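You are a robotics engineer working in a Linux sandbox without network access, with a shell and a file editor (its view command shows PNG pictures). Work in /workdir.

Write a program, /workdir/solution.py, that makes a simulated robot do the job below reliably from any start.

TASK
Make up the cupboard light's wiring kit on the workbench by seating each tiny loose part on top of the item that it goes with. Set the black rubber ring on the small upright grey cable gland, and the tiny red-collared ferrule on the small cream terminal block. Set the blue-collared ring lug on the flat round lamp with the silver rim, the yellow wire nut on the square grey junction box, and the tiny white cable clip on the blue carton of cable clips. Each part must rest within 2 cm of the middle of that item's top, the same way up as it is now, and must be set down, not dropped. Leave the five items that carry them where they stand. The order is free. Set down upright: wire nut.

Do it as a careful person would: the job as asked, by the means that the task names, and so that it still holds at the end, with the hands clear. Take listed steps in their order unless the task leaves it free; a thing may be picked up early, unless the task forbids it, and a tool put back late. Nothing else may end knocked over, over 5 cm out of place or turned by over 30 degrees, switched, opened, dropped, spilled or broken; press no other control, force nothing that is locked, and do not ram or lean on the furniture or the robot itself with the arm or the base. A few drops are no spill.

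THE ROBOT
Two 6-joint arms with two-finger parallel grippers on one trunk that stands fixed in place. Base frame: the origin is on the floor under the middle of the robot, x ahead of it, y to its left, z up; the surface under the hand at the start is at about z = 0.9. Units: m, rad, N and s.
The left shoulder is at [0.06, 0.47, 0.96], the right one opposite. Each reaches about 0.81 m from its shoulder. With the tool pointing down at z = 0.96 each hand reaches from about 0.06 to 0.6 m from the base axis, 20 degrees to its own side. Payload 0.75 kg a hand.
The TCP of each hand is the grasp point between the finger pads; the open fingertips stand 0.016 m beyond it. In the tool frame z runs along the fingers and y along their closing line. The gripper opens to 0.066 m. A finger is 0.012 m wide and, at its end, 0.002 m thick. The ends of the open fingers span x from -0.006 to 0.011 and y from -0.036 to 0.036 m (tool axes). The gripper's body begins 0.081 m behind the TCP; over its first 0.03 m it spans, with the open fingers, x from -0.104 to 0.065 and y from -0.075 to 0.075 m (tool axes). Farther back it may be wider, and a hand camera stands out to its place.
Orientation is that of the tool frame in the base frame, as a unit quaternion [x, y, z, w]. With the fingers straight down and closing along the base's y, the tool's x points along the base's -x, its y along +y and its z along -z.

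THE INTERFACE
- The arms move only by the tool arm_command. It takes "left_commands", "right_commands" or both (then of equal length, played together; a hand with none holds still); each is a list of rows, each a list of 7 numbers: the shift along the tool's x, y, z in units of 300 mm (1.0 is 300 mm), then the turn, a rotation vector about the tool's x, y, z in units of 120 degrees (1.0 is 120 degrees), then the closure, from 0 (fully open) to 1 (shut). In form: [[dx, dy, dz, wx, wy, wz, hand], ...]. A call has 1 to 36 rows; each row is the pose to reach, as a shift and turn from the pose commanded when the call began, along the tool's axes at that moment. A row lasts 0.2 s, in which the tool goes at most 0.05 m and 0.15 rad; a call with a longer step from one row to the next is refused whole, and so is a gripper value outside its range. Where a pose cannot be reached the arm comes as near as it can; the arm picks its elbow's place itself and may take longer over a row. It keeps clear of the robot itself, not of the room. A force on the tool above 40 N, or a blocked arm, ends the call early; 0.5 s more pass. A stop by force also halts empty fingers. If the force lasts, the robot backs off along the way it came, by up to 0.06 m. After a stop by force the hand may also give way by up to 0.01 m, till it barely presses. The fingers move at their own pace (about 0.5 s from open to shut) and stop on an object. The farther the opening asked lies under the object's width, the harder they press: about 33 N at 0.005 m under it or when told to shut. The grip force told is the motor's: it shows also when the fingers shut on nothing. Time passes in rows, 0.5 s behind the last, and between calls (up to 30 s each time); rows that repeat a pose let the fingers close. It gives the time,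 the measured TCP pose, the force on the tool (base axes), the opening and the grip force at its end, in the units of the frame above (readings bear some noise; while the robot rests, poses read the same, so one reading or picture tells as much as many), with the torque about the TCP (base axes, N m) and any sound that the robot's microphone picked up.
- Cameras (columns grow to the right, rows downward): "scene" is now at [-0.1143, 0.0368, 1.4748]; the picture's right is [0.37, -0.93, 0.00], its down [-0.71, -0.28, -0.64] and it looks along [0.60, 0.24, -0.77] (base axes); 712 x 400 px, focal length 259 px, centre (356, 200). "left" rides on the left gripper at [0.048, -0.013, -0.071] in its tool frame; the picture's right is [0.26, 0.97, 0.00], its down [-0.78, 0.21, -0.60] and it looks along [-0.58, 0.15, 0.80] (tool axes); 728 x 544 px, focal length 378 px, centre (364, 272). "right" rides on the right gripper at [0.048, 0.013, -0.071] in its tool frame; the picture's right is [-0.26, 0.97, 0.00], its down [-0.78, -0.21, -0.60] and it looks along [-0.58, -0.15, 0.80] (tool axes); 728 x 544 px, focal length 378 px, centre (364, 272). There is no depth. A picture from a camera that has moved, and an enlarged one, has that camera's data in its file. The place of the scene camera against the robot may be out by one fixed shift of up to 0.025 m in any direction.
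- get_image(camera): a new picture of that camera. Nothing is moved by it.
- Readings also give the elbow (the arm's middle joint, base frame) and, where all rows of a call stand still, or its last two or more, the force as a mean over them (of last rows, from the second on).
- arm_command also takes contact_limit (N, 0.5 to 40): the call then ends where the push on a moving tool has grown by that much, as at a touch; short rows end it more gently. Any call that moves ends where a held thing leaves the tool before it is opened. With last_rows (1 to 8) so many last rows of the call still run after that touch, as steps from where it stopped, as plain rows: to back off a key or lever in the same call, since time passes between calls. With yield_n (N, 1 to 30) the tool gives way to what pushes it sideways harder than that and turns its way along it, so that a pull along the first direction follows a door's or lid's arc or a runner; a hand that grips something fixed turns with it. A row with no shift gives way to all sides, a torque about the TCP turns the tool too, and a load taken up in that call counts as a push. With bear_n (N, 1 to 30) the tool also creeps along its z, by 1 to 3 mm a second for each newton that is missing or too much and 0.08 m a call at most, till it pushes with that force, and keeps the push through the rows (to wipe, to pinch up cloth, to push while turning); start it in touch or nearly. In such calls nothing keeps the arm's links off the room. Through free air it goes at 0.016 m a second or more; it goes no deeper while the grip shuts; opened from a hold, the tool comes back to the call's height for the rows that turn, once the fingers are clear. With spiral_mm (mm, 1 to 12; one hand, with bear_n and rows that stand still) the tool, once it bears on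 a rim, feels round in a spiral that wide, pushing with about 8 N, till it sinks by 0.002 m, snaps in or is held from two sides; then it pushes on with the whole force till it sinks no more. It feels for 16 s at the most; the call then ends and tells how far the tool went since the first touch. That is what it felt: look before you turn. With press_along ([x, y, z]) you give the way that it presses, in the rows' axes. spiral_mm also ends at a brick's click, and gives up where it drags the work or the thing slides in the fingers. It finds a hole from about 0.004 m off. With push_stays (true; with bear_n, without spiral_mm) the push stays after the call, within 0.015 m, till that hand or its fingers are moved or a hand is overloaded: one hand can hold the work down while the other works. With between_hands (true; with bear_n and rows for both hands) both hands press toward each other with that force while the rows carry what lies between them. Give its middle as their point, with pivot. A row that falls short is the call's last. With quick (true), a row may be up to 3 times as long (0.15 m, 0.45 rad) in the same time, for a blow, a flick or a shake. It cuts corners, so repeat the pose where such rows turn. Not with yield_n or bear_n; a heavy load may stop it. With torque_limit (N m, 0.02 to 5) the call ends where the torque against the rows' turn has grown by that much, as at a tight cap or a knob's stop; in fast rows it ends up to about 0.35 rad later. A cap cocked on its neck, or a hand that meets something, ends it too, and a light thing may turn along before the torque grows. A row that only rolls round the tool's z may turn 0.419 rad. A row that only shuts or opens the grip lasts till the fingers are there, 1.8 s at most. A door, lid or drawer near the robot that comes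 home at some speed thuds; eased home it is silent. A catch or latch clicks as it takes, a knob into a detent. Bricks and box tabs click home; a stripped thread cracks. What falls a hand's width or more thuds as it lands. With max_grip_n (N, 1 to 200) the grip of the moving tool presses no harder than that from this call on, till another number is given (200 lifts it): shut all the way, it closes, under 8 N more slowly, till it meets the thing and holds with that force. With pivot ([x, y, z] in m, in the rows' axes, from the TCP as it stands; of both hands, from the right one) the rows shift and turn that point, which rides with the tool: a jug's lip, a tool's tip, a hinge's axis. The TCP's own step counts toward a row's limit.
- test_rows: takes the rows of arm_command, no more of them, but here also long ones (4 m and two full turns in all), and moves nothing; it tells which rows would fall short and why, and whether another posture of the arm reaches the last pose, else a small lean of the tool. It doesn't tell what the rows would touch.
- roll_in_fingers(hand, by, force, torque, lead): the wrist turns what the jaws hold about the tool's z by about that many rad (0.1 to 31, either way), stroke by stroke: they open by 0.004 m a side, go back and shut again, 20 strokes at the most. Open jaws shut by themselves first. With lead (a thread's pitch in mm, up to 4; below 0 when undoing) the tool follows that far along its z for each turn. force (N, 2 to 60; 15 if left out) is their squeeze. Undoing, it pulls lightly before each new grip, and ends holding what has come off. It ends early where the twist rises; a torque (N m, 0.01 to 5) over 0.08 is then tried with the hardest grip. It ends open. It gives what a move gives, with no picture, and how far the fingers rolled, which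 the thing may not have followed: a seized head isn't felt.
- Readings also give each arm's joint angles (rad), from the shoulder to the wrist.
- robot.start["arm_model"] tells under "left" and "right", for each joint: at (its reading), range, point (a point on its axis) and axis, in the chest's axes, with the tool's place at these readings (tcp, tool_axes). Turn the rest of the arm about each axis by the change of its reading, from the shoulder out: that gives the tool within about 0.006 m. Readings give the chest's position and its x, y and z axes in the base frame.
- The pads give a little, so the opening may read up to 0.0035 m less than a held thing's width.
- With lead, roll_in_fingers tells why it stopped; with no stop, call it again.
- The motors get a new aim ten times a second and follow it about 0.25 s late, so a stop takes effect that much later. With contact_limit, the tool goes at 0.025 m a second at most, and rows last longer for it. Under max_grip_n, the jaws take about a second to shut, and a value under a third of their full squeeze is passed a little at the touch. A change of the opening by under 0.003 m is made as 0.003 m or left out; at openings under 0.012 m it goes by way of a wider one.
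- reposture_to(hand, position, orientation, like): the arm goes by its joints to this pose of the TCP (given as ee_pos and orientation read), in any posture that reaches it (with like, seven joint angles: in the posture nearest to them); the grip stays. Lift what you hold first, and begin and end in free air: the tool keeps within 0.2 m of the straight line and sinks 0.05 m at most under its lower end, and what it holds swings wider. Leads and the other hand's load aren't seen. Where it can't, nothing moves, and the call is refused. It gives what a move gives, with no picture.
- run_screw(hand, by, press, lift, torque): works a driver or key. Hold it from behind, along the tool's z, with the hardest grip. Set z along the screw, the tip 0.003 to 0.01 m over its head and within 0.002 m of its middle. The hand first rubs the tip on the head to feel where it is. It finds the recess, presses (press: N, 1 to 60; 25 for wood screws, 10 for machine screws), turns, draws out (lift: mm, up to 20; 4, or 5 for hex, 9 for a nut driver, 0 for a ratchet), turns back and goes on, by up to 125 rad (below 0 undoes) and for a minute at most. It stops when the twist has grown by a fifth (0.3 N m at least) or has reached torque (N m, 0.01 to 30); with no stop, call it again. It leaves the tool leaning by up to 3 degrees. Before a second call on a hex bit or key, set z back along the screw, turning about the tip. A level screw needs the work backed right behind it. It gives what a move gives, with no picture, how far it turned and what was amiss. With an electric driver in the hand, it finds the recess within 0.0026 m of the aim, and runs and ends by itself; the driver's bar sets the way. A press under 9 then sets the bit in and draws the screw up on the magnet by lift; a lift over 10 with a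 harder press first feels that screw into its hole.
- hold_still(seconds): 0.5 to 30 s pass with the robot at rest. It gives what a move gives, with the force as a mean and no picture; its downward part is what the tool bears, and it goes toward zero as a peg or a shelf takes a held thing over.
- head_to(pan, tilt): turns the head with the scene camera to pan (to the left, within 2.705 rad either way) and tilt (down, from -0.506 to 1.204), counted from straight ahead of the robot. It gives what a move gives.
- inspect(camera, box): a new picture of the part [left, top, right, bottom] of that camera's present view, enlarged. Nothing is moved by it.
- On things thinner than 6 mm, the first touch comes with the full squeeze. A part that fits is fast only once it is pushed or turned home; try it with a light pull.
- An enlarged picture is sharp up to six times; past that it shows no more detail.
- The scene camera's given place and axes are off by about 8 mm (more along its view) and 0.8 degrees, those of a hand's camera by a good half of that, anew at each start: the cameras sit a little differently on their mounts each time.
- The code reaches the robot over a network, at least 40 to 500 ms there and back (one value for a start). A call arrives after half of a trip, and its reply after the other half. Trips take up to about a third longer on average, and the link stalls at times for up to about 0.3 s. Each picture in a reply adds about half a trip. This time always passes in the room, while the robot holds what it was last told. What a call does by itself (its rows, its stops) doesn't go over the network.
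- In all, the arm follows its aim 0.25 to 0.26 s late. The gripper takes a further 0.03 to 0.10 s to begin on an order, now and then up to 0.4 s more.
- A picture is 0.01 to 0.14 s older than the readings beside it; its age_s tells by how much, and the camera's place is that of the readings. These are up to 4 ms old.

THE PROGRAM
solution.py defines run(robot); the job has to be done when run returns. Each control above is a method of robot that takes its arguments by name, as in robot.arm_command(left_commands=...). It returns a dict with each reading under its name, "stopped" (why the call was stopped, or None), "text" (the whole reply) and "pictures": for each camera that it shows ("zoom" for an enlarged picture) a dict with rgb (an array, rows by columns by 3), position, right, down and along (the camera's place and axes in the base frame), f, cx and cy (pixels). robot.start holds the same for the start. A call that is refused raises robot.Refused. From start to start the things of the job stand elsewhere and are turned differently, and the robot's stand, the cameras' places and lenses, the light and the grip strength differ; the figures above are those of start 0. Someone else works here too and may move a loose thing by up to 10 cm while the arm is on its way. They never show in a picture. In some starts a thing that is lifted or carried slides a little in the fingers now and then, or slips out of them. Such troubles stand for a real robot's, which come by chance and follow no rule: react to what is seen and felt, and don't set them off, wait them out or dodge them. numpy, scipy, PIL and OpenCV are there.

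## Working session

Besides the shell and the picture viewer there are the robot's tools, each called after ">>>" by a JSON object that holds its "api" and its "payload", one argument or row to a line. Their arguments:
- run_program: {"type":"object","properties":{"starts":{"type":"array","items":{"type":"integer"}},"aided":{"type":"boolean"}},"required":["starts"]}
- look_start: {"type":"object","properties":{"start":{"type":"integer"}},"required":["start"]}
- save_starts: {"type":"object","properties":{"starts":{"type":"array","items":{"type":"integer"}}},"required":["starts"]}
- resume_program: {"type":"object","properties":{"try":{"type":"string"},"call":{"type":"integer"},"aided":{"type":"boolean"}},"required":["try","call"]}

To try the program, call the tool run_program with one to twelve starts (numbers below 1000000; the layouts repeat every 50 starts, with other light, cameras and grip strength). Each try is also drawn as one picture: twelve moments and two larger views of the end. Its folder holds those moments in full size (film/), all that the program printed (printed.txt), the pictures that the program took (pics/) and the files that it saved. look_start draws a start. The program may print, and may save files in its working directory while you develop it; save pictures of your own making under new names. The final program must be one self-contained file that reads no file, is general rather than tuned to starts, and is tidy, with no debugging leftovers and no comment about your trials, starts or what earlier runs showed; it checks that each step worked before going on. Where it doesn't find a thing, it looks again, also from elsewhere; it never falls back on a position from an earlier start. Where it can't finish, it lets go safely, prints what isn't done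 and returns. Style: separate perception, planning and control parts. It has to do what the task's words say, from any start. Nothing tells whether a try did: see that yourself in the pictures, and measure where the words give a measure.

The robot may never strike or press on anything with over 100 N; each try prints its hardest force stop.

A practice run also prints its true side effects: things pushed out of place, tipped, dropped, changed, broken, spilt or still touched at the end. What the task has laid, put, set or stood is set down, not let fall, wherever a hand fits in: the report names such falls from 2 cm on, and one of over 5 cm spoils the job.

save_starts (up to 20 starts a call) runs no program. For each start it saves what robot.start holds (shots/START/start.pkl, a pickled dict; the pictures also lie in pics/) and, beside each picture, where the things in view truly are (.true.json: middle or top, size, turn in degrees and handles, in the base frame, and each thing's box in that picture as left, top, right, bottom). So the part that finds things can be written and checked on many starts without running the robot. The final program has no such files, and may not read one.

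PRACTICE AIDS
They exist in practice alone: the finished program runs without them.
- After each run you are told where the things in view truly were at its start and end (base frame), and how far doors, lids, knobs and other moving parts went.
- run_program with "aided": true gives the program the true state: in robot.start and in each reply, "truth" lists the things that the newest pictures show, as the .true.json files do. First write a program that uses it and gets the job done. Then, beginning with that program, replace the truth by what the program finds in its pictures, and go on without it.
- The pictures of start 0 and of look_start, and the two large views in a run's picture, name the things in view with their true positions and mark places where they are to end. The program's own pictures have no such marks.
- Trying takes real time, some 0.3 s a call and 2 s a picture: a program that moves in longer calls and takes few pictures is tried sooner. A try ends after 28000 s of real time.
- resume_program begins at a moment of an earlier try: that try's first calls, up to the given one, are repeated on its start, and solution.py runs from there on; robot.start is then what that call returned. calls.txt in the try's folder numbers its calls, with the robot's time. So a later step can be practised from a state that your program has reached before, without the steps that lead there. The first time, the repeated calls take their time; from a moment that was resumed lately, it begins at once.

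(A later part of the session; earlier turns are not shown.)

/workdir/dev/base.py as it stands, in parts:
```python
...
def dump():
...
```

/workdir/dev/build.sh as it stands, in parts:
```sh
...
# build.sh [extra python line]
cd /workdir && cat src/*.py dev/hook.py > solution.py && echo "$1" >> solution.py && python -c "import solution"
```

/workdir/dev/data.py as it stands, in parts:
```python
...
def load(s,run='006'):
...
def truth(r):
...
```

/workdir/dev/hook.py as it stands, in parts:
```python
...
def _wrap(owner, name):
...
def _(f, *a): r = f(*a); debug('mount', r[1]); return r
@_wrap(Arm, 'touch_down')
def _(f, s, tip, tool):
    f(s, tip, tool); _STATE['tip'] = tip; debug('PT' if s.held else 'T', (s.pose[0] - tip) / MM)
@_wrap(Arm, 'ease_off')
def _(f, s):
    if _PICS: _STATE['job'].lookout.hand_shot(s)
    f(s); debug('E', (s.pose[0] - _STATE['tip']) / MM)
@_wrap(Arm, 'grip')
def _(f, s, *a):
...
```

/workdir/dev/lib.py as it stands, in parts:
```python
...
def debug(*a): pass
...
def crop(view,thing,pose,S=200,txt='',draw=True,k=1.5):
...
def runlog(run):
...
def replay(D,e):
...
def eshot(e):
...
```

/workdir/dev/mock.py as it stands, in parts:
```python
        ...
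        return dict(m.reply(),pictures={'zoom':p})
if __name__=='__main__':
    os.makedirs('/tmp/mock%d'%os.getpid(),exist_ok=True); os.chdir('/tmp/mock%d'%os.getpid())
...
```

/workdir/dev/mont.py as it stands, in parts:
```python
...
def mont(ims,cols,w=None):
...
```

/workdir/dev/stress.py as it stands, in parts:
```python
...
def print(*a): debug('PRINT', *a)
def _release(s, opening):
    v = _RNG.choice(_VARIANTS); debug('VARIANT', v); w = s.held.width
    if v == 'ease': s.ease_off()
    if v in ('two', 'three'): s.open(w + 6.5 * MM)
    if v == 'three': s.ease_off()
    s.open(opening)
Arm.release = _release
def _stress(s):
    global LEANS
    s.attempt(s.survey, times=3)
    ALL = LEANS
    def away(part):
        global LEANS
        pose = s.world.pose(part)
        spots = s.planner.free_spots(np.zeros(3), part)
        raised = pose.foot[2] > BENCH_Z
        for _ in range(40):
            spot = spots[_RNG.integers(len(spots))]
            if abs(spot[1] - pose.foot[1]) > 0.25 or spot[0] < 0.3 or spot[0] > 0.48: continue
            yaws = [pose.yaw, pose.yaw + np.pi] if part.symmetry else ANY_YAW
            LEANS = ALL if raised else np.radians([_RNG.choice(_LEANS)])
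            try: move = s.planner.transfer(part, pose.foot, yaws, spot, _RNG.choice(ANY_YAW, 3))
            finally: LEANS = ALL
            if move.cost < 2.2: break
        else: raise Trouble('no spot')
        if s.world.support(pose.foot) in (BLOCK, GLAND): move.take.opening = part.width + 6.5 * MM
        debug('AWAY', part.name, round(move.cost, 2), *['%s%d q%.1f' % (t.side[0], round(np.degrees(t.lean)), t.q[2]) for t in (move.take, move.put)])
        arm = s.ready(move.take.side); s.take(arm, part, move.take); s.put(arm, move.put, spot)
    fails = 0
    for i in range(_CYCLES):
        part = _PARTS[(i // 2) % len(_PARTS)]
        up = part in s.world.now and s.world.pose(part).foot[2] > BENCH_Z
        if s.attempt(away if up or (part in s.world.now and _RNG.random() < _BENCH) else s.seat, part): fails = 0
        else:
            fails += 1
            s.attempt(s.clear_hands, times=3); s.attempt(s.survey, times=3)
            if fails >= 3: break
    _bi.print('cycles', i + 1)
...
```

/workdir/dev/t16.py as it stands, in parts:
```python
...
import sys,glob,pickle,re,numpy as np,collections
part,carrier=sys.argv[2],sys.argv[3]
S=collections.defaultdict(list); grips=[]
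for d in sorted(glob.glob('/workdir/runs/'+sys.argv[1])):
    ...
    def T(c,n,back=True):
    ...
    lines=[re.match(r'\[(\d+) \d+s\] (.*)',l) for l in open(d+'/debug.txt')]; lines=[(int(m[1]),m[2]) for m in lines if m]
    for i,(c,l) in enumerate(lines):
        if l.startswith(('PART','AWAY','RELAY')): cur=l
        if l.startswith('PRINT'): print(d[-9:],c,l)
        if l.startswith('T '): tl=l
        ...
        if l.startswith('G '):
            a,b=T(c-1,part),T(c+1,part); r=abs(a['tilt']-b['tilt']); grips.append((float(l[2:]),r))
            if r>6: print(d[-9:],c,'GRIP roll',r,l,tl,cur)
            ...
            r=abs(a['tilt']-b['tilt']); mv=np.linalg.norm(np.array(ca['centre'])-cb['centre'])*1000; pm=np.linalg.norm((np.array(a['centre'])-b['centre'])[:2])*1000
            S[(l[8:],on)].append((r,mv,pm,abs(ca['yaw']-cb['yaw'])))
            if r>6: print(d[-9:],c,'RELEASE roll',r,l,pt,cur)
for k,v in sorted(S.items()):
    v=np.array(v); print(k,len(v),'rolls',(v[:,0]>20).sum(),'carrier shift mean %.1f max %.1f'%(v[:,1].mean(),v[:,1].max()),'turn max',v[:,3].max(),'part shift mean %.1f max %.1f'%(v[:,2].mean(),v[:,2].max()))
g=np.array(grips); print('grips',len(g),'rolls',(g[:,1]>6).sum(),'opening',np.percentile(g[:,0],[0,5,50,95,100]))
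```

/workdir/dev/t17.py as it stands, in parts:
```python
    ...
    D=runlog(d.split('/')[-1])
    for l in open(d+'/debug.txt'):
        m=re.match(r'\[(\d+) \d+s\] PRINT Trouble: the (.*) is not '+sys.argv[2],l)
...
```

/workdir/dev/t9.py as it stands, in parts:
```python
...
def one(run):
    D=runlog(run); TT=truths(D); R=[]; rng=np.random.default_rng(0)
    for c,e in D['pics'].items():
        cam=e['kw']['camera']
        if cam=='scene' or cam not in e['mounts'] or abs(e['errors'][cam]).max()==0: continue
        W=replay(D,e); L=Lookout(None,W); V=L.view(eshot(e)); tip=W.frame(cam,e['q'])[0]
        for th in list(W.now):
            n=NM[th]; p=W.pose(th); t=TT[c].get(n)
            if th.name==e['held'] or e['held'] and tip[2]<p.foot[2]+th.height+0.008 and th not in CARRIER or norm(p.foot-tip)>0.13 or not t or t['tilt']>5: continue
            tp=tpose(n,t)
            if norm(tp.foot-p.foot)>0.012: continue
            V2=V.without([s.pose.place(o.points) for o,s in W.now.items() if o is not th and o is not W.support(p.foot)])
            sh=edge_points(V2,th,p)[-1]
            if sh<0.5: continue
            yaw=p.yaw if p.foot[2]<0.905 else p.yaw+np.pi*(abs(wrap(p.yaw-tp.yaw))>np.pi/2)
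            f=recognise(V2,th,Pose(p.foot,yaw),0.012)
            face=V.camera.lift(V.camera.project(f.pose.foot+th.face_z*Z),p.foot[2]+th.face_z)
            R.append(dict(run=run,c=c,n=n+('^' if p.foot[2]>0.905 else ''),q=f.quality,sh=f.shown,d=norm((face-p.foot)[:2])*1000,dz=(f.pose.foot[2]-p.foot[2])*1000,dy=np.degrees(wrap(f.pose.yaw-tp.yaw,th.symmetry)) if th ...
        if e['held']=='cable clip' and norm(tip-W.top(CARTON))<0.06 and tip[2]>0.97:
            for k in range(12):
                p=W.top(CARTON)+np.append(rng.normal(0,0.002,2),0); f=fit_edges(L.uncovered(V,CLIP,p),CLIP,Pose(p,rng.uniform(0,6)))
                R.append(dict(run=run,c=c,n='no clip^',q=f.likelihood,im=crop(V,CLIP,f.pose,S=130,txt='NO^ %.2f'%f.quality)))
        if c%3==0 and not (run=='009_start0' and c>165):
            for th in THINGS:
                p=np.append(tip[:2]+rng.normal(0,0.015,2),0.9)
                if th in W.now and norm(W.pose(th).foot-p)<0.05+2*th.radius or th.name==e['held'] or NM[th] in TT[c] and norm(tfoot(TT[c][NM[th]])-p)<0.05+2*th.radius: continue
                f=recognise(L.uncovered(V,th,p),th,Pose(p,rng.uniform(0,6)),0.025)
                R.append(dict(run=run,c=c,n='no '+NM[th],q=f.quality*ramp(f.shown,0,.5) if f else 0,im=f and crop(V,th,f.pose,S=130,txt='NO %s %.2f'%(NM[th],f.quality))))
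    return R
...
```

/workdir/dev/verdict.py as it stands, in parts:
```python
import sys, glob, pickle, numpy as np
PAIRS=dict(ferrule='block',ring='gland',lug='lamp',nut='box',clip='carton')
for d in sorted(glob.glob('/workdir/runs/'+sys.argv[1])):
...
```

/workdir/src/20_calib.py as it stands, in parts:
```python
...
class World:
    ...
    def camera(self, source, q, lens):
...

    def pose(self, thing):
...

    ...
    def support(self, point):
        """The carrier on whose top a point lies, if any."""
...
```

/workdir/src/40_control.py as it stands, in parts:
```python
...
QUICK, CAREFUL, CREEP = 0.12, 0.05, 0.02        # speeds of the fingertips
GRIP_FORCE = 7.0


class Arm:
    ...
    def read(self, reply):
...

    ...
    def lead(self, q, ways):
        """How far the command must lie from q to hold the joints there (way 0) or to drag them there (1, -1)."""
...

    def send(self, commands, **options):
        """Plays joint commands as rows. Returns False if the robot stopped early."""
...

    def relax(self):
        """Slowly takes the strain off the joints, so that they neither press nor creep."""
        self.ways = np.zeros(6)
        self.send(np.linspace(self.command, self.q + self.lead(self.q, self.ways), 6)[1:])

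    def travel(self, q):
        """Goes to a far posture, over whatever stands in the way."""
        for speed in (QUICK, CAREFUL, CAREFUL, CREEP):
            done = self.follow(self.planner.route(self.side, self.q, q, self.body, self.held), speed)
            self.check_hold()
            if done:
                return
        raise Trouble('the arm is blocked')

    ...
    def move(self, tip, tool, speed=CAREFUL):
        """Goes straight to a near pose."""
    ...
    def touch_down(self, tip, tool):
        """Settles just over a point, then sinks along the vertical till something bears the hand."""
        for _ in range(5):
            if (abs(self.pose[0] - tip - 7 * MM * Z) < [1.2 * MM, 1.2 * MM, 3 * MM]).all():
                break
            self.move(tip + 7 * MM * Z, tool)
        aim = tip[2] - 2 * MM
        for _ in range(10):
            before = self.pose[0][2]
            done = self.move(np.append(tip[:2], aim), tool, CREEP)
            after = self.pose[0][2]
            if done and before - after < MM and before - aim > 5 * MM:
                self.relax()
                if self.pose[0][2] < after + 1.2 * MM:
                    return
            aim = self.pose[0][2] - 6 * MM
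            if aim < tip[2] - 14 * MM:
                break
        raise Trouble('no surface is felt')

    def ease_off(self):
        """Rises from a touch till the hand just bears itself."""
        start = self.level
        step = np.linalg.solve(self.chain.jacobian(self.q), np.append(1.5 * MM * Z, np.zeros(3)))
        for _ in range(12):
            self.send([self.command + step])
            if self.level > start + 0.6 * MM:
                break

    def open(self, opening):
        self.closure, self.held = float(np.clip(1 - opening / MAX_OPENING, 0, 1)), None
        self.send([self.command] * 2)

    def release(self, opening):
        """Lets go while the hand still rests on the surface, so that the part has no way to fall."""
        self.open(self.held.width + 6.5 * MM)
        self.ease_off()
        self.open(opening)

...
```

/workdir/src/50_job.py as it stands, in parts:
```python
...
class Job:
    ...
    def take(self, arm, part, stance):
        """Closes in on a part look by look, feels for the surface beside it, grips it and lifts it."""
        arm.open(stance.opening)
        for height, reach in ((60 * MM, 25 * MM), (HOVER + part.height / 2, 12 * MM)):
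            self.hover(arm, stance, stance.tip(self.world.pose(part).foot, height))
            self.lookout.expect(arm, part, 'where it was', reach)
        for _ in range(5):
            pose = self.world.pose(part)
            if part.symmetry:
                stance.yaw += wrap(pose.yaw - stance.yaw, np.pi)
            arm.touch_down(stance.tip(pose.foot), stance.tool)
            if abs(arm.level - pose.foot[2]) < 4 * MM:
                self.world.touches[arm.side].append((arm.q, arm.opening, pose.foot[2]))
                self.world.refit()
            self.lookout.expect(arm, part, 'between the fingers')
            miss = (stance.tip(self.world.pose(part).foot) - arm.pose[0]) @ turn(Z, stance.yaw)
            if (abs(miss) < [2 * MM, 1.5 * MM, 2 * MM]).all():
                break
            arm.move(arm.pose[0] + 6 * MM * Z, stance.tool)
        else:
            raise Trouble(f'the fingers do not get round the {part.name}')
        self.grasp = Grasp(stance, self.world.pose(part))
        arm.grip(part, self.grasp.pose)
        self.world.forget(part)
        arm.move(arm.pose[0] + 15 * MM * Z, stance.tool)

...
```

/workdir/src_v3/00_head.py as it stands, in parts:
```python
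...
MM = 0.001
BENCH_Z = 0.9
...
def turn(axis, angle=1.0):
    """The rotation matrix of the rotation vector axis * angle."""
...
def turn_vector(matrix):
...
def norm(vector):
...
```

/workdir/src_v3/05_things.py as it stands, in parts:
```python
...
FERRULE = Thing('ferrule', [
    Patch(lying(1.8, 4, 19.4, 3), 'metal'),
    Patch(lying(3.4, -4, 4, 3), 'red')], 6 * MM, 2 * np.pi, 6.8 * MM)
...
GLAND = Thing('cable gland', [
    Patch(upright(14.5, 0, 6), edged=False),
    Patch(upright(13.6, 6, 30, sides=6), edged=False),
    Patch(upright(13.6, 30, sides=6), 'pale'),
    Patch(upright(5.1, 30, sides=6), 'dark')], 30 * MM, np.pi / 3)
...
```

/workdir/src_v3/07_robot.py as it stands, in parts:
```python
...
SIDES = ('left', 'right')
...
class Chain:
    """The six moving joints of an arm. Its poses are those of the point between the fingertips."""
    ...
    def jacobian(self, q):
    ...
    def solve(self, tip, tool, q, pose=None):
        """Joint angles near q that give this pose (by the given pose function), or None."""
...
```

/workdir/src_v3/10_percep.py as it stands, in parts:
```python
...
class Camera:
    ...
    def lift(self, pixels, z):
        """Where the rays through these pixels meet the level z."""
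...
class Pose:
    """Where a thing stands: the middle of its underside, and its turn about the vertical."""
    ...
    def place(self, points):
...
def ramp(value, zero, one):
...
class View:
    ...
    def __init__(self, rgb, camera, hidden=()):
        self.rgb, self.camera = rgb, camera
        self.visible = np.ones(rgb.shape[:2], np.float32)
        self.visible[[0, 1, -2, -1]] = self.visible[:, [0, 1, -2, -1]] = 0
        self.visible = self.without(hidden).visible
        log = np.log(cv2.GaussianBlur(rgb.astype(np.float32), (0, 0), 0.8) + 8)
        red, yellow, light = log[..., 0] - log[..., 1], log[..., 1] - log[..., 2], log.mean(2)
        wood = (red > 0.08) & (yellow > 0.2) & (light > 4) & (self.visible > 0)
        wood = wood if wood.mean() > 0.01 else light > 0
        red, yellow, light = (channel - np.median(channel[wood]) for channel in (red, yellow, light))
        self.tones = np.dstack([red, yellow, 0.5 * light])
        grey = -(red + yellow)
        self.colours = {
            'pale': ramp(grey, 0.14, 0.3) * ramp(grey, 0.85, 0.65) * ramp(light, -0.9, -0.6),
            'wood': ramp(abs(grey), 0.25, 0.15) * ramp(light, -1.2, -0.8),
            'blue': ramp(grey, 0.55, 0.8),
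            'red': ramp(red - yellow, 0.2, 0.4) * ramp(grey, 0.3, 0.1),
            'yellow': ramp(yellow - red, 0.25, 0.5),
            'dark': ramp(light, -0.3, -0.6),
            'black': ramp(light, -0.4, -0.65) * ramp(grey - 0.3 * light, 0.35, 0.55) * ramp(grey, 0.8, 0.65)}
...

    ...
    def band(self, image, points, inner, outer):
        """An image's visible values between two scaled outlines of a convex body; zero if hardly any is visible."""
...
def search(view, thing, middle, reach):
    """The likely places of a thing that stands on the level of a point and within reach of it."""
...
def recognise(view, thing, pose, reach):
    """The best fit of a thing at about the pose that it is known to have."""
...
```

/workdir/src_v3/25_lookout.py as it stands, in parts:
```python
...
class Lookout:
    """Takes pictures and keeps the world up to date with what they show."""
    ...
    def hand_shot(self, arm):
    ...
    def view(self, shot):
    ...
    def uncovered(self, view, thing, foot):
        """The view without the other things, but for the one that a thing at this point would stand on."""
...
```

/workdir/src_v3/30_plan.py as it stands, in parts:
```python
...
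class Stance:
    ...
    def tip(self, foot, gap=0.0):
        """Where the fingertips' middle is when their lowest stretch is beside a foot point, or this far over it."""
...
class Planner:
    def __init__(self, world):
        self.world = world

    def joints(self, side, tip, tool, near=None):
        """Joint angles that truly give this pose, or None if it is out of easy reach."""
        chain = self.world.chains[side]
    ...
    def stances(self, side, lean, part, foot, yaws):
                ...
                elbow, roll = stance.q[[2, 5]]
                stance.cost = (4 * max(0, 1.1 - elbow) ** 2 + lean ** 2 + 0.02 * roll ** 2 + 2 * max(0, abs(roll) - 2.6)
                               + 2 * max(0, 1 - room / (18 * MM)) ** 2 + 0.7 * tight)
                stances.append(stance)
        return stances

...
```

View /workdir/pics/m.png

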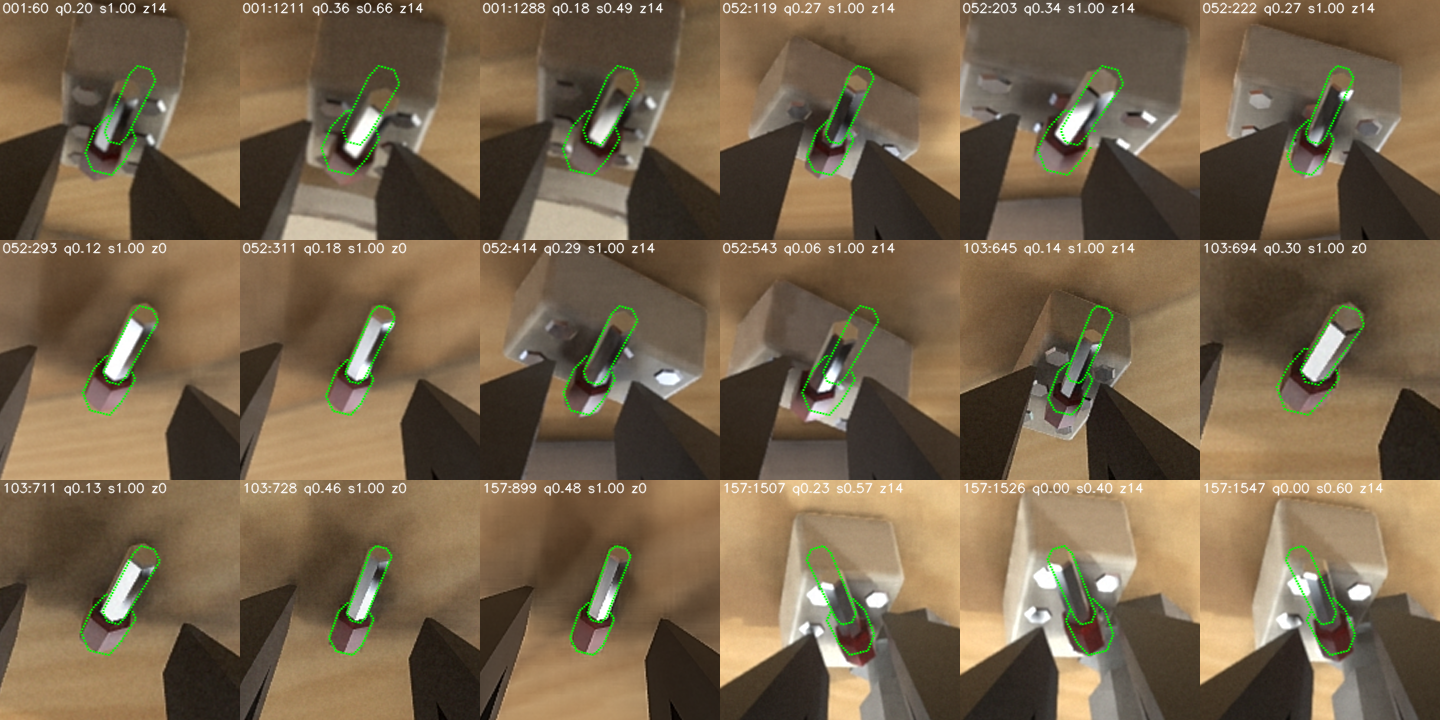

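```bash
cd /workdir/dev; export OMP_NUM_THREADS=1 OPENBLAS_NUM_THREADS=1; ls; cat > t18.py <<'E'
# tones inside the ferrule's collar, the block top and others
from lib import *
import re
np.set_printoptions(precision=2,suppress=True,linewidth=200)
for d in sorted(glob.glob('/workdir/runs/015_*')):
    D=runlog(d.split('/')[-1])
    for l in open(d+'/debug.txt'):
        m=re.match(r'\[(\d+) \d+s\] PRINT Trouble: the (.*) is not between',l)
        if m:
            c=int(m[1]); e=D['pics'][c]; W=replay(D,e); v=Lookout(None,W).view(eshot(e)); p=W.pose(FERRULE)
            b=v.band(v.tones,p.place(FERRULE.face),0.5,0.8)
            if b.ndim<2: continue
            s=b[:,0]-b[:,1]; k=b[s>np.median(s)]
            log=np.log(v.rgb.astype(float)+8); off=np.array([np.median((log[...,0]-log[...,1])-v.tones[...,0]),np.median((log[...,1]-log[...,2])-v.tones[...,1])])
            print(d[-4:],c,'z',int(p.foot[2]*1000-900),'tones',np.median(k,0),'r-y %.2f grey %.2f'%(np.median(k[:,0]-k[:,1]),-np.median(k[:,0]+k[:,1])),'wood',off)
E
python t18.py; head -30 t11.py t13.py t15.py
```

```text
a1.py
a2.py
ba.py
ba2.py
base.py
build.sh
data.py
dbg.sh
dims.py
fing.py
hook.py
inhand.py
layouts.py
lib.py
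mock.py
mont.py
mount.py
mounts.pkl
show.py
stress.py
t1.py
t10.py
t11.py
t12.py
t13.py
t14.py
t15.py
t16.py
t17.py
t2.py
t3.py
t4.py
t5.py
t6.py
t7.py
t8.py
t9.py
trace.py
verdict.py
2001 60 z 14 tones [ 0.13 -0.28 -0.42] r-y 0.39 grey 0.12 wood [0.21 0.35]
2001 1211 z 14 tones [ 0.02 -0.25 -0.37] r-y 0.28 grey 0.20 wood [0.21 0.34]
2001 1288 z 14 tones [ 0.07 -0.26 -0.34] r-y 0.28 grey 0.18 wood [0.21 0.35]
2052 119 z 14 tones [ 0.21 -0.27 -0.56] r-y 0.44 grey 0.05 wood [0.2  0.32]
2052 203 z 14 tones [ 0.14 -0.29 -0.38] r-y 0.43 grey 0.15 wood [0.21 0.31]
2052 222 z 14 tones [ 0.17 -0.32 -0.53] r-y 0.45 grey 0.11 wood [0.2  0.33]
2052 293 z 0 tones [ 0.05 -0.33 -0.07] r-y 0.37 grey 0.28 wood [0.2 0.3]
2052 311 z 0 tones [ 0.09 -0.33 -0.15] r-y 0.41 grey 0.24 wood [0.21 0.31]
2052 414 z 14 tones [ 0.17 -0.29 -0.47] r-y 0.40 grey 0.11 wood [0.21 0.33]
2052 543 z 14 tones [-0.03 -0.31 -0.35] r-y 0.29 grey 0.32 wood [0.21 0.32]
2103 645 z 14 tones [ 0.28 -0.26 -0.71] r-y 0.53 grey -0.05 wood [0.19 0.32]
2103 694 z 0 tones [ 0.18 -0.26 -0.32] r-y 0.39 grey 0.06 wood [0.18 0.28]
2103 711 z 0 tones [ 0.03 -0.29 -0.09] r-y 0.32 grey 0.25 wood [0.19 0.29]
2103 728 z 0 tones [ 0.16 -0.3  -0.27] r-y 0.46 grey 0.13 wood [0.19 0.32]
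2157 899 z 0 tones [ 0.16 -0.31 -0.26] r-y 0.46 grey 0.13 wood [0.22 0.34]
2157 1507 z 14 tones [ 0.49 -0.23 -0.59] r-y 0.74 grey -0.25 wood [0.18 0.32]
2157 1526 z 14 tones [ 0.42 -0.26 -0.54] r-y 0.67 grey -0.16 wood [0.19 0.32]
2157 1547 z 14 tones [ 0.42 -0.24 -0.58] r-y 0.66 grey -0.19 wood [0.18 0.32]
==> t11.py <==
# rise caused by relax
from lib import *
import os
np.set_printoptions(precision=1, suppress=True, linewidth=200)
rows=[]
for d in sorted(glob.glob('/workdir/runs/'+sys.argv[1])):
    D=pickle.load(open(d+'/log.pkl','rb')); ch={h:Chain(D['start'],h) for h in SIDES}; L=D['log']
    for i,e in enumerate(L[:-2]):
        if e['name']=='follow' and e['speed']==CREEP and L[i+1]['name']=='arm_command' and L[i+2]['name']=='get_image':
            c=ch[e['side']]; q1=c.read(L[i+1]['r'],e['side']); a=Arm.__new__(Arm); a.chain=c
            jump=e['q']+a.lead(e['q'],np.zeros(6))-e['c']
            rows.append((os.path.basename(d),e['call'],(c.pose(q1)[0]-c.pose(e['q'])[0])*1000,(q1-e['q'])*1000,jump*1000,e['q'][2],L[i-1]['r'][e['side']+'_contact_force'][2]))
dz=np.array([r[2][2] for r in rows]); print(len(rows),np.percentile(dz,[5,25,50,75,90,95,99]))
for r in sorted(rows,key=lambda r:-r[2][2])[:14]: print(*r[:5],'%.2f'%r[5],r[6])
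print()
for r in rows[::14]: print(*r[:5],'%.2f'%r[5],r[6])

==> t13.py <==
# pairs: held part just after the grip | at the touch on the carrier
from lib import *
rows=[]
for d in sorted(glob.glob('/workdir/runs/'+sys.argv[1])):
    D=runlog(d.split('/')[-1]); groups=[]; prev=None
    for k,e in sorted(D['pics'].items()):
        if not e.get('held'): prev=None; continue
        if prev is None: groups.append([])
        groups[-1].append(e); prev=e
    ims=[]
    for g in groups[-5:]:
        m=Camera(**g[0]['mounts'][g[0]['kw']['camera']]); c=m.project(g[0]['load']).mean(0).astype(int)
        for e in (g[0],g[-1]):
            im=cv2.imread(e['file'])[c[1]-60:c[1]+60,c[0]-60:c[0]+60].copy()
            cv2.drawMarker(im,(60,60),(0,255,0),cv2.MARKER_CROSS,8); ims.append(im)
    cv2.putText(ims[0],d.split('start')[-1],(2,12),0,0.45,(0,255,0),1)
    ims+=[np.zeros((120,120,3),np.uint8)]*(10-len(ims))
    rows.append(np.hstack(ims))
cv2.imwrite('/workdir/pics/m.png',np.vstack(rows))

==> t15.py <==
# rise per step from the pressed state through relax and ease_off, for the ferrule
from lib import *
import os
np.set_printoptions(precision=1, suppress=True, linewidth=200)
for d in sorted(glob.glob('/workdir/runs/'+sys.argv[1])):
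    D=pickle.load(open(d+'/log.pkl','rb')); ch={h:Chain(D['start'],h) for h in SIDES}; L=D['log']
    for i,e in enumerate(L[:-2]):
        if e['name']=='follow' and e['speed']==CREEP and L[i+1]['name']=='arm_command' and L[i+2]['name']!='follow':
            h=e['side']; c=ch[h]
            if not 0.005<L[i+1]['r'][h+'_opening']<0.0067 or 'ferrule' not in L[i+1]['r']['truth'] or abs(L[i+1]['r']['truth']['ferrule']['centre'][2]-0.917)>0.004: continue
            if norm(np.array(L[i+1]['r']['truth']['ferrule']['centre'])-L[i+1]['r'][h+'_ee_pos'])>0.03: continue
            p0=c.pose(e['q'])[0]; s=[]; f=[L[i-1]['r'][h+'_contact_force'][2]]
            for n in L[i+1:]:
                if n['name']=='follow': break
                if n['name']!='arm_command': continue
                p=c.pose(c.read(n['r'],h))[0]; s.append('%.1f'%((p-p0)[2]*1000)); f.append(n['r'][h+'_contact_force'][2])
                if n['r'][h+'_opening']>0.01: break
            print(os.path.basename(d)[9:],'q2 %.1f'%e['q'][2],'dz',*s,' F',*['%.0f'%x for x in f],' xy',(p-p0)[:2]*1000)
```

```bash
cd /workdir/dev; export OMP_NUM_THREADS=1 OPENBLAS_NUM_THREADS=1; cat > t19.py <<'E'
# regression of the ferrule's recognition for several definitions of red
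from lib import *
from multiprocessing import Pool
import os
np.set_printoptions(precision=2,suppress=True,linewidth=200)
def reds(v):
    red,yellow=v.tones[...,0],v.tones[...,1]; grey=-(red+yellow)
    return [v.colours['red'], ramp(red-yellow,0.17,0.33)*ramp(red,-0.12,0.0), ramp(red-yellow,0.15,0.3)*ramp(red,-0.15,-0.03), ramp(red-yellow,0.2,0.36)*ramp(red,-0.12,0.0)]
def job(d):
    D=runlog(os.path.basename(d)); out=[]; truth={}
    for e in D['log']:
        if 'r' in e: truth.update(e['r']['truth'])
        if 'file' not in e or 'now' not in e or 'ferrule' not in truth: continue
        cam=e['kw']['camera']
        if cam!='scene' and cam not in e['mounts']: continue
        W=replay(D,e); t=np.array(truth['ferrule']['centre'])
        if e['name']=='inspect':
            if e['call']>40 or 'scene' not in W.mounts: continue
            v=Lookout(None,W).view(eshot(e)); mid=v.camera.lift(v.camera.centre,0.9); mid=np.array([0.41,np.round(mid[1]/0.3)*0.3,0.9]); r=[]
            for m in reds(v):
                v.colours['red']=m.astype(np.float32); F=search(v,FERRULE,mid,0.2)
                r.append((max([f.certainty for f in F if norm(f.pose.foot-t)<0.06],default=-1),max([f.certainty for f in F if norm(f.pose.foot-t)>=0.06],default=0)))
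            out.append(('scene',d,e['call'],r)); continue
        if cam=='scene' or FERRULE not in W.now: continue
        p=W.pose(FERRULE); L=Lookout(None,W); v=L.view(eshot(e))
        if norm(p.foot-t)>0.009 or norm(p.foot-v.camera.position)>0.2 or ('015_' in d and e['call']%2): continue
        u=L.uncovered(v,FERRULE,p.foot); r=[]
        for m in reds(v):
            u.colours['red']=m.astype(np.float32); f=recognise(u,FERRULE,p,0.012)
            fake=Pose(np.append(p.foot[:2]+turn(Z,p.yaw+1.5)[:2,0]*0.03,0.9),p.yaw)
            g=recognise(u,FERRULE,fake,0.008)
            r.append((f.likelihood,g.likelihood*(norm(g.pose.foot-t)>0.012),f.shown,norm((f.pose.foot-p.foot)[:2])*1000))
        out.append(('hand',d,e['call'],r,p.foot[2]>0.9))
    return out
if __name__=='__main__':
    R=sum(Pool(2).map(job,sorted(glob.glob('/workdir/runs/01[0135]_*'),reverse=True),1),[]); pickle.dump(R,open('t19.pkl','wb'))
    S=np.array([r[3] for r in R if r[0]=='scene'])
    for k in range(S.shape[1]):
        a=S[:,k,0]; print('scene',k,'true',(a>=0).sum(),np.percentile(a[a>=0],[0,10,25,50]),'false top',np.sort(S[:,k,1])[-5:])
    for up in (0,1):
        H=np.array([r[3] for r in R if r[0]=='hand' and r[4]==up]); H=H[H[:,0,2]>0.5]
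        for k in range(H.shape[1]): print('hand up',up,k,len(H),'fails',(H[:,k,0]<0.5).sum(),np.percentile(H[:,k,0],[0,1,5,50]),'false',np.sort(H[:,k,1])[-3:],'shift',np.percentile(H[:,k,3],[50,90,99]))
E
time python t19.py
```

```text
scene 0 true 48 [0.   0.99 1.   1.  ] false top [0.   0.   0.   0.   0.07]
scene 1 true 48 [0.   0.99 1.   1.  ] false top [0.03 0.03 0.04 0.04 0.17]
scene 2 true 48 [0. 1. 1. 1.] false top [0.13 0.16 0.18 0.2  0.2 ]
scene 3 true 48 [0.   0.99 1.   1.  ] false top [0.   0.   0.   0.   0.12]
hand up 0 0 333 fails 3 [0.   0.58 0.91 1.  ] false [0. 0. 0.] shift [0.52 1.76 6.11]
hand up 0 1 333 fails 1 [0.   0.93 0.96 1.  ] false [0. 0. 0.] shift [0.45 1.68 6.08]
hand up 0 2 333 fails 1 [0.   0.94 0.96 1.  ] false [0. 0. 0.] shift [0.43 1.67 6.06]
hand up 0 3 333 fails 1 [0.   0.89 0.95 1.  ] false [0. 0. 0.] shift [0.5  1.71 6.1 ]
hand up 1 0 236 fails 7 [0.   0.   0.63 0.98] false [0.95 0.99 1.  ] shift [0.79 2.47 5.66]
hand up 1 1 236 fails 4 [0.   0.   0.76 0.98] false [0.96 0.96 0.99] shift [0.78 2.47 5.38]
hand up 1 2 236 fails 4 [0.   0.   0.78 0.98] false [0.96 0.96 0.99] shift [0.86 2.47 5.29]
hand up 1 3 236 fails 4 [0.   0.   0.73 0.98] false [0.95 0.99 1.  ] shift [0.79 2.49 5.37]
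real	2m36.220s
user	4m58.818s
sys	0m3.168s
```

```bash
cd /workdir/dev; export OMP_NUM_THREADS=1 OPENBLAS_NUM_THREADS=1
sed -i "s/'red': ramp(red - yellow, 0.2, 0.4) \* ramp(grey, 0.3, 0.1),/'red': ramp(red - yellow, 0.17, 0.33) * ramp(red, -0.12, 0),/" ../src/10_percep.py; grep -n "'red':" ../src/10_percep.py
python - <<'E'
from lib import *
import os
R=pickle.load(open('t19.pkl','rb')); ims=[]
for r in R:
    if r[0]=='hand' and r[3][1][2]>0.5 and r[3][1][0]<0.7:
        D=runlog(os.path.basename(r[1])); e=D['pics'][r[2]]; W=replay(D,e); v=Lookout(None,W).view(eshot(e))
        ims.append(crop(v,FERRULE,W.pose(FERRULE),S=240,txt='%s:%d %.2f'%(r[1][-4:],r[2],r[3][1][0]),k=2.2))
    if r[0]=='scene' and 0<=r[3][1][0]<0.9: print(r[1],r[2],r[3][1])
cv2.imwrite('/workdir/pics/m.png',mont(ims[:18],6))
E
```

```text
101:            'red': ramp(red - yellow, 0.17, 0.33) * ramp(red, -0.12, 0),
/workdir/runs/013_start105 9 (np.float64(0.0), np.float64(0.0))
/workdir/runs/013_start102 10 (np.float64(0.47167159969075567), np.float64(0.0))
/workdir/runs/011_start13 9 (np.float64(0.0), np.float64(0.0))
/workdir/runs/010_start7 11 (np.float64(0.8003231930026912), np.float64(0.0))
```

View /workdir/pics/m.png

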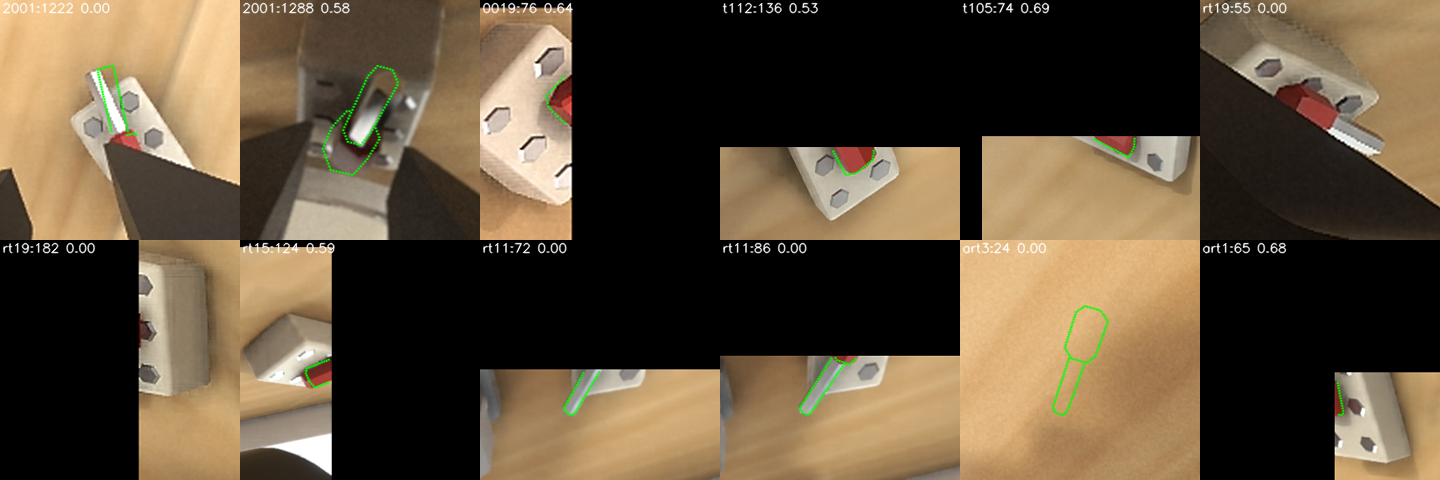

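```bash
cd /workdir/dev; export OMP_NUM_THREADS=1 OPENBLAS_NUM_THREADS=1; python - <<'E'
from lib import *
np.set_printoptions(precision=2,suppress=True,linewidth=200)
for run in ('015_start2001','015_start2052'):
    D=pickle.load(open('/workdir/runs/'+run+'/log.pkl','rb')); ch={h:Chain(D['start'],h) for h in SIDES}; L=D['log']; n=0
    for i,e in enumerate(L):
        if 'r' in e and e['r'].get('stopped') and e['name']=='arm_command':
            h='left' if 'left hand' in e['r']['stopped'] else 'right'; q=ch[h].read(e['r'],h)
            f=next(x for x in L[i:] if x['name']=='follow'); n+=1
            if n%3==1 or run.endswith('01'): print(run[-4:],e['call'],h[0],'q',q,'tip',ch[h].pose(q)[0],'from elbow %.2f to %.2f'%(f['q0'][2],f['qt'][2]),'v',f['speed'],'F',e['r'][h+'_contact_force'])
# elbow angles in the real job
import re
v=[]
for f in glob.glob('/workdir/runs/01[013]_*/debug.txt'):
    for l in open(f):
        if 'PART' in l or 'RELAY' in l: v+=[float(x) for x in re.findall(r'q(\d\.\d)',l)]
print(np.unique(v,return_counts=True))
E
grep -E "AWAY|PART|RELAY|STOP" ../runs/015_start2052/debug.txt | grep -B1 STOP | grep -v -E "STOP|^--" | cut -c1-70
```

```text
2001 1773 l q [ 0.79  0.89  0.6   0.32  1.65 -1.49] tip [0.42 0.02 0.92] from elbow 0.47 to 0.61 v 0.05 F [-9.6, 9.2, -4.0]
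2001 1775 l q [ 0.79  0.88  0.62  0.32  1.64 -1.49] tip [0.41 0.02 0.92] from elbow 0.60 to 0.61 v 0.05 F [2.1, -2.1, 1.2]
2001 1786 l q [ 0.78  0.88  0.57  0.32  1.68 -1.46] tip [0.42 0.02 0.94] from elbow 0.55 to 1.73 v 0.12 F [-24.3, 25.1, -7.0]
2052 896 l q [ 0.71  0.87  0.65  0.03  1.1  -0.08] tip [0.57 0.03 0.93] from elbow 0.61 to 0.90 v 0.12 F [-22.1, 18.6, -6.0]
2052 1053 l q [ 0.77  0.9   0.63 -0.17  1.11 -2.7 ] tip [0.57 0.02 0.93] from elbow 0.61 to 1.17 v 0.12 F [8.3, -8.4, 3.9]
2052 1059 l q [ 0.79  0.87  0.67 -0.11  1.14 -2.27] tip [0.55 0.01 0.93] from elbow 0.66 to 1.17 v 0.02 F [-8.0, 8.0, -2.9]
2052 1404 l q [ 0.71  0.91  0.67  0.04  0.92 -0.1 ] tip [0.59 0.01 0.92] from elbow 0.67 to 0.71 v 0.05 F [-20.4, 17.1, -5.4]
2052 1477 l q [ 0.71  0.9   0.7   0.03  0.9  -0.08] tip [0.59 0.01 0.92] from elbow 0.68 to 0.72 v 0.02 F [-19.5, 16.8, -4.2]
2052 1488 l q [ 0.72  0.9   0.69 -0.02  0.91  0.01] tip [0.59 0.01 0.92] from elbow 0.68 to 0.69 v 0.05 F [-20.9, 18.2, -5.6]
2052 1503 l q [ 0.76  0.92  0.68 -0.19  0.92  0.29] tip [0.59 0.01 0.92] from elbow 0.65 to 0.66 v 0.05 F [15.9, -15.4, 5.0]
2052 1578 l q [ 0.71  0.89  0.72  0.05  0.89 -0.11] tip [0.59 0.01 0.92] from elbow 0.70 to 0.71 v 0.05 F [-6.5, 5.8, -2.9]
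2052 1652 l q [ 0.72  0.94  0.61  0.04  0.95 -0.09] tip [0.59 0.   0.92] from elbow 0.55 to 0.63 v 0.02 F [17.3, -15.0, 4.4]
2052 1664 l q [ 0.71  0.9   0.64  0.02  0.96 -0.05] tip [0.59 0.01 0.93] from elbow 0.63 to 1.94 v 0.05 F [-26.7, 23.5, -5.3]
2052 1670 l q [ 0.7   0.84  0.64  0.01  1.05 -0.05] tip [0.58 0.03 0.97] from elbow 0.61 to 1.26 v 0.12 F [-12.9, 12.0, -5.2]
2052 1730 l q [ 0.72  0.96  0.57  0.04  0.97 -0.09] tip [0.59 0.   0.92] from elbow 0.55 to 0.58 v 0.05 F [17.4, -16.0, 4.0]
2052 1737 l q [ 0.72  0.95  0.61  0.04  0.94 -0.09] tip [0.59 0.   0.91] from elbow 0.59 to 0.62 v 0.02 F [20.0, -18.0, 8.3]
2052 1754 l q [ 0.73  0.95  0.58  0.    0.97 -0.03] tip [ 0.58 -0.    0.92] from elbow 0.53 to 0.57 v 0.05 F [19.4, -18.4, 4.1]
2052 1770 l q [ 0.74  0.96  0.54  0.02  1.   -0.05] tip [ 0.58 -0.01  0.93] from elbow 0.50 to 1.23 v 0.12 F [-0.9, 1.3, 2.0]
2052 1776 l q [ 0.78  0.89  0.66  0.06  0.96 -0.11] tip [ 0.55 -0.03  0.93] from elbow 0.64 to 1.23 v 0.02 F [11.7, -11.7, 4.4]
2052 1898 l q [ 0.72  0.99  0.52  0.04  0.99 -0.08] tip [ 0.59 -0.    0.92] from elbow 0.46 to 0.54 v 0.05 F [8.3, -8.3, 1.4]
2052 1911 l q [ 0.72  0.97  0.5   0.04  1.03 -0.08] tip [ 0.59 -0.    0.93] from elbow 0.39 to 0.60 v 0.05 F [-15.5, 13.8, -5.5]
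(array([0.8, 0.9, 1. , 1.1, 1.2, 1.3, 1.4, 1.5, 1.6, 1.7, 1.8, 1.9, 2. , 2.1]), array([ 1,  4, 14, 20, 11,  7, 11, 11,  5,  8, 14,  3,  3,  2]))
[894 1612s] AWAY ferrule 1.20 l39 q1.0 l39 q1.2
[1037 1878s] AWAY ferrule 2.12 l-32 q0.7 l-32 q1.2
[1395 2612s] AWAY ferrule 1.72 l39 q0.7 l39 q2.0
[1470 2764s] AWAY ferrule 1.87 l39 q0.7 l39 q1.7
[1559 2909s] PART ferrule 2.05 l39 q1.2 l39 q0.7
[1587 2986s] AWAY ferrule 1.84 l39 q0.7 l39 q1.0
[1644 3100s] AWAY ferrule 2.03 l39 q0.6 l39 q2.0
[1712 3226s] PART ferrule 2.35 l39 q2.2 l39 q0.6
[1744 3297s] AWAY ferrule 2.12 l39 q0.6 l39 q1.3
[1881 3560s] PART ferrule 2.58 l39 q1.7 l39 q0.6
```

```bash
cd /workdir/dev; export OMP_NUM_THREADS=1 OPENBLAS_NUM_THREADS=1; cat > t20.py <<'E'
# puts: rise from the pressed state to the release
from lib import *
import re,os
np.set_printoptions(precision=1,suppress=True,linewidth=200)
rows=[]
for d in sorted(glob.glob('/workdir/runs/'+sys.argv[1])):
    D=pickle.load(open(d+'/log.pkl','rb')); ch={h:Chain(D['start'],h) for h in SIDES}; L=D['log']
    R={e['call']:e['r'] for e in L if 'r' in e}; F={e['call']:e for e in L if e['name']=='follow'}
    for l in open(d+'/debug.txt'):
        m=re.match(r'\[(\d+) \d+s\] VARIANT (.*)',l)
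        if m:
            c=int(m[1]); k=max(x for x in F if x<=c); f=F[k]; h=f['side']; P=lambda k: ch[h].pose(ch[h].read(R[k],h))[0]*1000
            rows.append((m[2],*(P(c)-P(k)),*(P(c+1)-P(k)),R[k][h+'_contact_force'][2],R[c][h+'_contact_force'][2],f['q'][2]))
            if sys.argv[2:] and len(rows)==1: print(R[c]['truth'])
for v in sorted({r[0] for r in rows}):
    a=np.array([r[1:] for r in rows if r[0]==v]); print(v,len(a))
    for n,x in (('rise by relax',a[:,2]),('rise till open',a[:,5]),('side',norm(a[:,3:5])),('F pressed',a[:,6]),('F released',a[:,7])): print('   ',n,np.percentile(x,[0,5,25,50,75,90,95,100]))
a=np.array([r[1:] for r in rows]); print('elbow of the high ones',np.sort(a[a[:,5]>0.6,8]))
E
python t20.py '015_*' x
```

```text
{'nut': {'name': 'wire nut', 'centre': [0.353, -0.036, 0.911], 'size': [0.013, 0.013, 0.022], 'yaw': -71.0, 'tilt': 0, 'foot_top_z': [0.9, 0.922]}, 'box': {'name': 'surface junction box', 'centre': [0.478, -0.27, 0.92], 'size': [0.08, 0.08, 0.04], 'yaw': 113.0, 'tilt': 0, 'foot_top_z': [0.9, 0.94]}, 'lug': {'name': 'ring lug', 'centre': [0.343, -0.136, 0.903], 'size': [0.026, 0.011, 0.006], 'yaw': -12.0, 'tilt': 0, 'foot_top_z': [0.9, 0.906]}, 'lamp': {'name': 'cupboard downlight', 'centre': [0.457, -0.028, 0.906], 'size': [0.068, 0.068, 0.012], 'yaw': -100.0, 'tilt': 0, 'foot_top_z': [0.9, 0.912]}, 'ferrule': {'name': 'wire ferrule', 'centre': [0.371, 0.053, 0.917], 'size': [0.009, 0.007, 0.006], 'yaw': 136.0, 'tilt': 0, 'foot_top_z': [0.914, 0.92]}, 'block': {'name': 'three way terminal strip', 'centre': [0.37, 0.055, 0.907], 'size': [0.03, 0.018, 0.014], 'yaw': 142.0, 'tilt': 0, 'foot_top_z': [0.9, 0.914]}, 'ring': {'name': 'grommet', 'centre': [0.273, 0.03, 0.903], 'size': [0.022, 0.021, 0.007], 'yaw': 29.0, 'tilt': 0,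 'foot_top_z': [0.9, 0.907]}, 'gland': {'name': 'cable gland', 'centre': [0.437, 0.144, 0.915], 'size': [0.029, 0.028, 0.03], 'yaw': 173.0, 'tilt': 0, 'foot_top_z': [0.9, 0.93]}, 'carton': {'name': 'cable clip box', 'centre': [0.444, 0.37, 0.927], 'size': [0.1, 0.065, 0.055], 'yaw': 79.0, 'tilt': 0, 'foot_top_z': [0.9, 0.955]}}
plain 67
    rise by relax [-0.2 -0.1  0.1  0.2  0.3  0.4  0.6  1.2]
    rise till open [-0.5 -0.   0.2  0.3  0.5  0.7  1.   1.4]
    side [0.  0.1 0.3 0.5 0.8 0.9 1.  1.9]
    F pressed [ 0.7  6.6 12.8 15.6 19.1 20.3 21.2 24.2]
    F released [-7.3 -5.4 -3.6 -1.7  1.1  3.1  5.2  7.2]
three 59
    rise by relax [-1.2 -0.1  0.1  0.2  0.3  0.6  0.6  0.9]
    rise till open [-1.2  0.   0.2  0.3  0.5  0.7  0.9  2.5]
    side [0.1 0.1 0.3 0.5 0.7 1.  1.1 1.4]
    F pressed [ 0.5  2.9 11.1 16.  19.4 21.2 22.4 25.7]
    F released [-6.5 -4.4 -2.8 -0.7  0.9  2.7  3.7  4.9]
two 70
    rise by relax [-0.2 -0.1  0.1  0.2  0.3  0.5  0.9  1.2]
    rise till open [-0.3 -0.   0.2  0.4  0.6  1.   1.1  1.9]
    side [0.  0.1 0.3 0.4 0.7 0.9 1.  1.3]
    F pressed [ 0.5  4.4 12.  16.  18.6 20.3 22.4 24.1]
    F released [-5.9 -4.8 -3.1 -0.9  0.9  2.6  4.5  5.3]
elbow of the high ones [0.6 0.6 0.7 0.8 0.8 0.9 0.9 0.9 0.9 0.9 0.9 0.9 0.9 0.9 1.  1.  1.  1.  1.  1.  1.  1.  1.  1.  1.  1.  1.  1.1 1.1 1.1 1.1 1.1 1.2 1.2 1.2 1.5 2. ]
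```

```bash
cd /workdir; python - <<'E'
p='src/40_control.py'; s=open(p).read()
a=s.index('    def relax(self):'); b=s.index('    def travel(self')
s=s[:a]+'''    def relax(self):
        """Slowly takes the strain off the joints, so that they do not creep. A held part stays lightly pressed down."""
        self.ways = np.zeros(6)
        press = np.linalg.solve(self.chain.jacobian(self.q), np.append(-PRESS * Z, np.zeros(3))) if self.held else 0
        self.send(np.linspace(self.command, self.q + self.lead(self.q, self.ways) + press, 6)[1:])

'''+s[b:]
a=s.index('    def ease_off(self):'); b=s.index('    def open(self')
s=s[:a]+s[b:]
s=s.replace('''        self.ease_off()
''','''        self.relax()
''')
s=s.replace('''GRIP_FORCE = 7.0
''','''GRIP_FORCE = 7.0
PRESS = 4 * MM              # how far the command lies under a part that is let go
''')
open(p,'w').write(s)

p='src/30_plan.py'; s=open(p).read()
s=s.replace('''        self.world = world

    def joints''','''        self.world = world
        self.tried = []     # where parts lay and how the hand stood at each pick so far

    def joints''')
s=s.replace('''                stance.cost = (4 * max(0, 1.1 - elbow) ** 2 + lean ** 2 + 0.02 * roll ** 2 + 2 * max(0, abs(roll) - 2.6)
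                               + 2 * max(0, 1 - room / (18 * MM)) ** 2 + 0.7 * tight)
''','''                repeats = sum(norm(foot - place) < 10 * MM and norm(turn_vector(stance.tool @ tool.T)) < 0.35
                              for place, tool in self.tried)
                stance.cost = (4 * max(0, 1.1 - elbow) ** 2 + 0.02 * roll ** 2 + 2 * max(0, abs(roll) - 2.6) + lean ** 2
                               + 2 * max(0, 1 - room / (18 * MM)) ** 2 + 0.7 * tight + 0.6 * repeats)
''')
open(p,'w').write(s)
p='src/50_job.py'; s=open(p).read()
s=s.replace('''        arm.open(stance.opening)
        for height, reach in''','''        self.planner.tried.append((self.world.pose(part).foot, stance.tool))
        arm.open(stance.opening)
        for height, reach in''')
open(p,'w').write(s)

p='dev/hook.py'; s=open(p).read()
s=s.replace('''@_wrap(Arm, 'ease_off')
def _(f, s):
    if _PICS: _STATE['job'].lookout.hand_shot(s)
    f(s); debug('E', (s.pose[0] - _STATE['tip']) / MM)''','''@_wrap(Arm, 'release')
def _(f, s, opening):
    if _PICS: _STATE['job'].lookout.hand_shot(s)
    debug('VARIANT', 'press'); f(s, opening); debug('E', (s.pose[0] - _STATE['tip']) / MM)''')
open(p,'w').write(s)

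p='dev/stress.py'; s=open(p).read()
a=s.index('def _release'); b=s.index('def _stress')
s=s[:a]+'''@_wrap(Arm, 'touch_down')
def _(f, s, tip, tool):
    w = _STATE['job'].world
    if not s.held and w.support(np.append(tip[:2], BENCH_Z + GLAND.height)) is GLAND:
        for z in (7, 7, 1, 1): s.move(tip + z * MM * Z, tool, CREEP)
        s.relax(); _STATE['tip'] = tip; debug('T', (s.pose[0] - tip) / MM)
    else: f(s, tip, tool)
'''+s[b:]
s=s.replace("        part = _PARTS[(i // 2) % len(_PARTS)]\n","        part = _PARTS[(i // 3) % len(_PARTS)]; s.planner.tried = s.planner.tried[-1:] if fails else []\n")
s=s.replace("if move.cost < 2.2","if move.cost < 1.8").replace("if fails >= 3","if fails >= 5")
open(p,'w').write(s)

p='dev/t16.py'; s=open(p).read()
s=s.replace("part,carrier=sys.argv[2],sys.argv[3]","PAIRS=dict(ferrule='block',ring='gland',lug='lamp',nut='box',clip='carton')")
s=s.replace("if l.startswith(('PART','AWAY','RELAY')): cur=l","if l.startswith(('PART','AWAY','RELAY')): cur=l; part=re.sub(r' \\d.*','',l).split()[-1]; carrier=PAIRS[part]")
s=s.replace("grips.append((float(l[2:]),r))","grips[part].append((float(l[2:]),r))").replace("grips=[]","grips=collections.defaultdict(list)")
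s=s.replace("S[(l[8:],on)].append((r,mv,pm,abs(ca['yaw']-cb['yaw'])))","S[(part,l[8:],on)].append((r,mv,pm,abs(ca['yaw']-cb['yaw']),max(T(k,carrier)['tilt'] for k in range(c,e))))")
s=s.replace("'turn max',v[:,3].max(),","'turn max',v[:,3].max(),'tilt max',v[:,4].max(),")
s=s.replace("g=np.array(grips); print('grips',","for part,g in grips.items(): g=np.array(g); print(part,'grips',")
s=s.replace("print(d[-9:],c,l)","print(d[-9:],c,l[15:],'|',cur)")
s=s.replace("    for i,(c,l) in enumerate(lines):","    cur=''\n    for i,(c,l) in enumerate(lines):")
open(p,'w').write(s)
E
sh dev/build.sh "$(cat dev/stress.py)
_CYCLES=60; _PARTS=[RING,LUG,NUT,CLIP,FERRULE]; _BENCH=0.35; _LEANS=[10,-10,18,-18,25,-25,32,-32,39,-39]"
```

```text
(no output)
```

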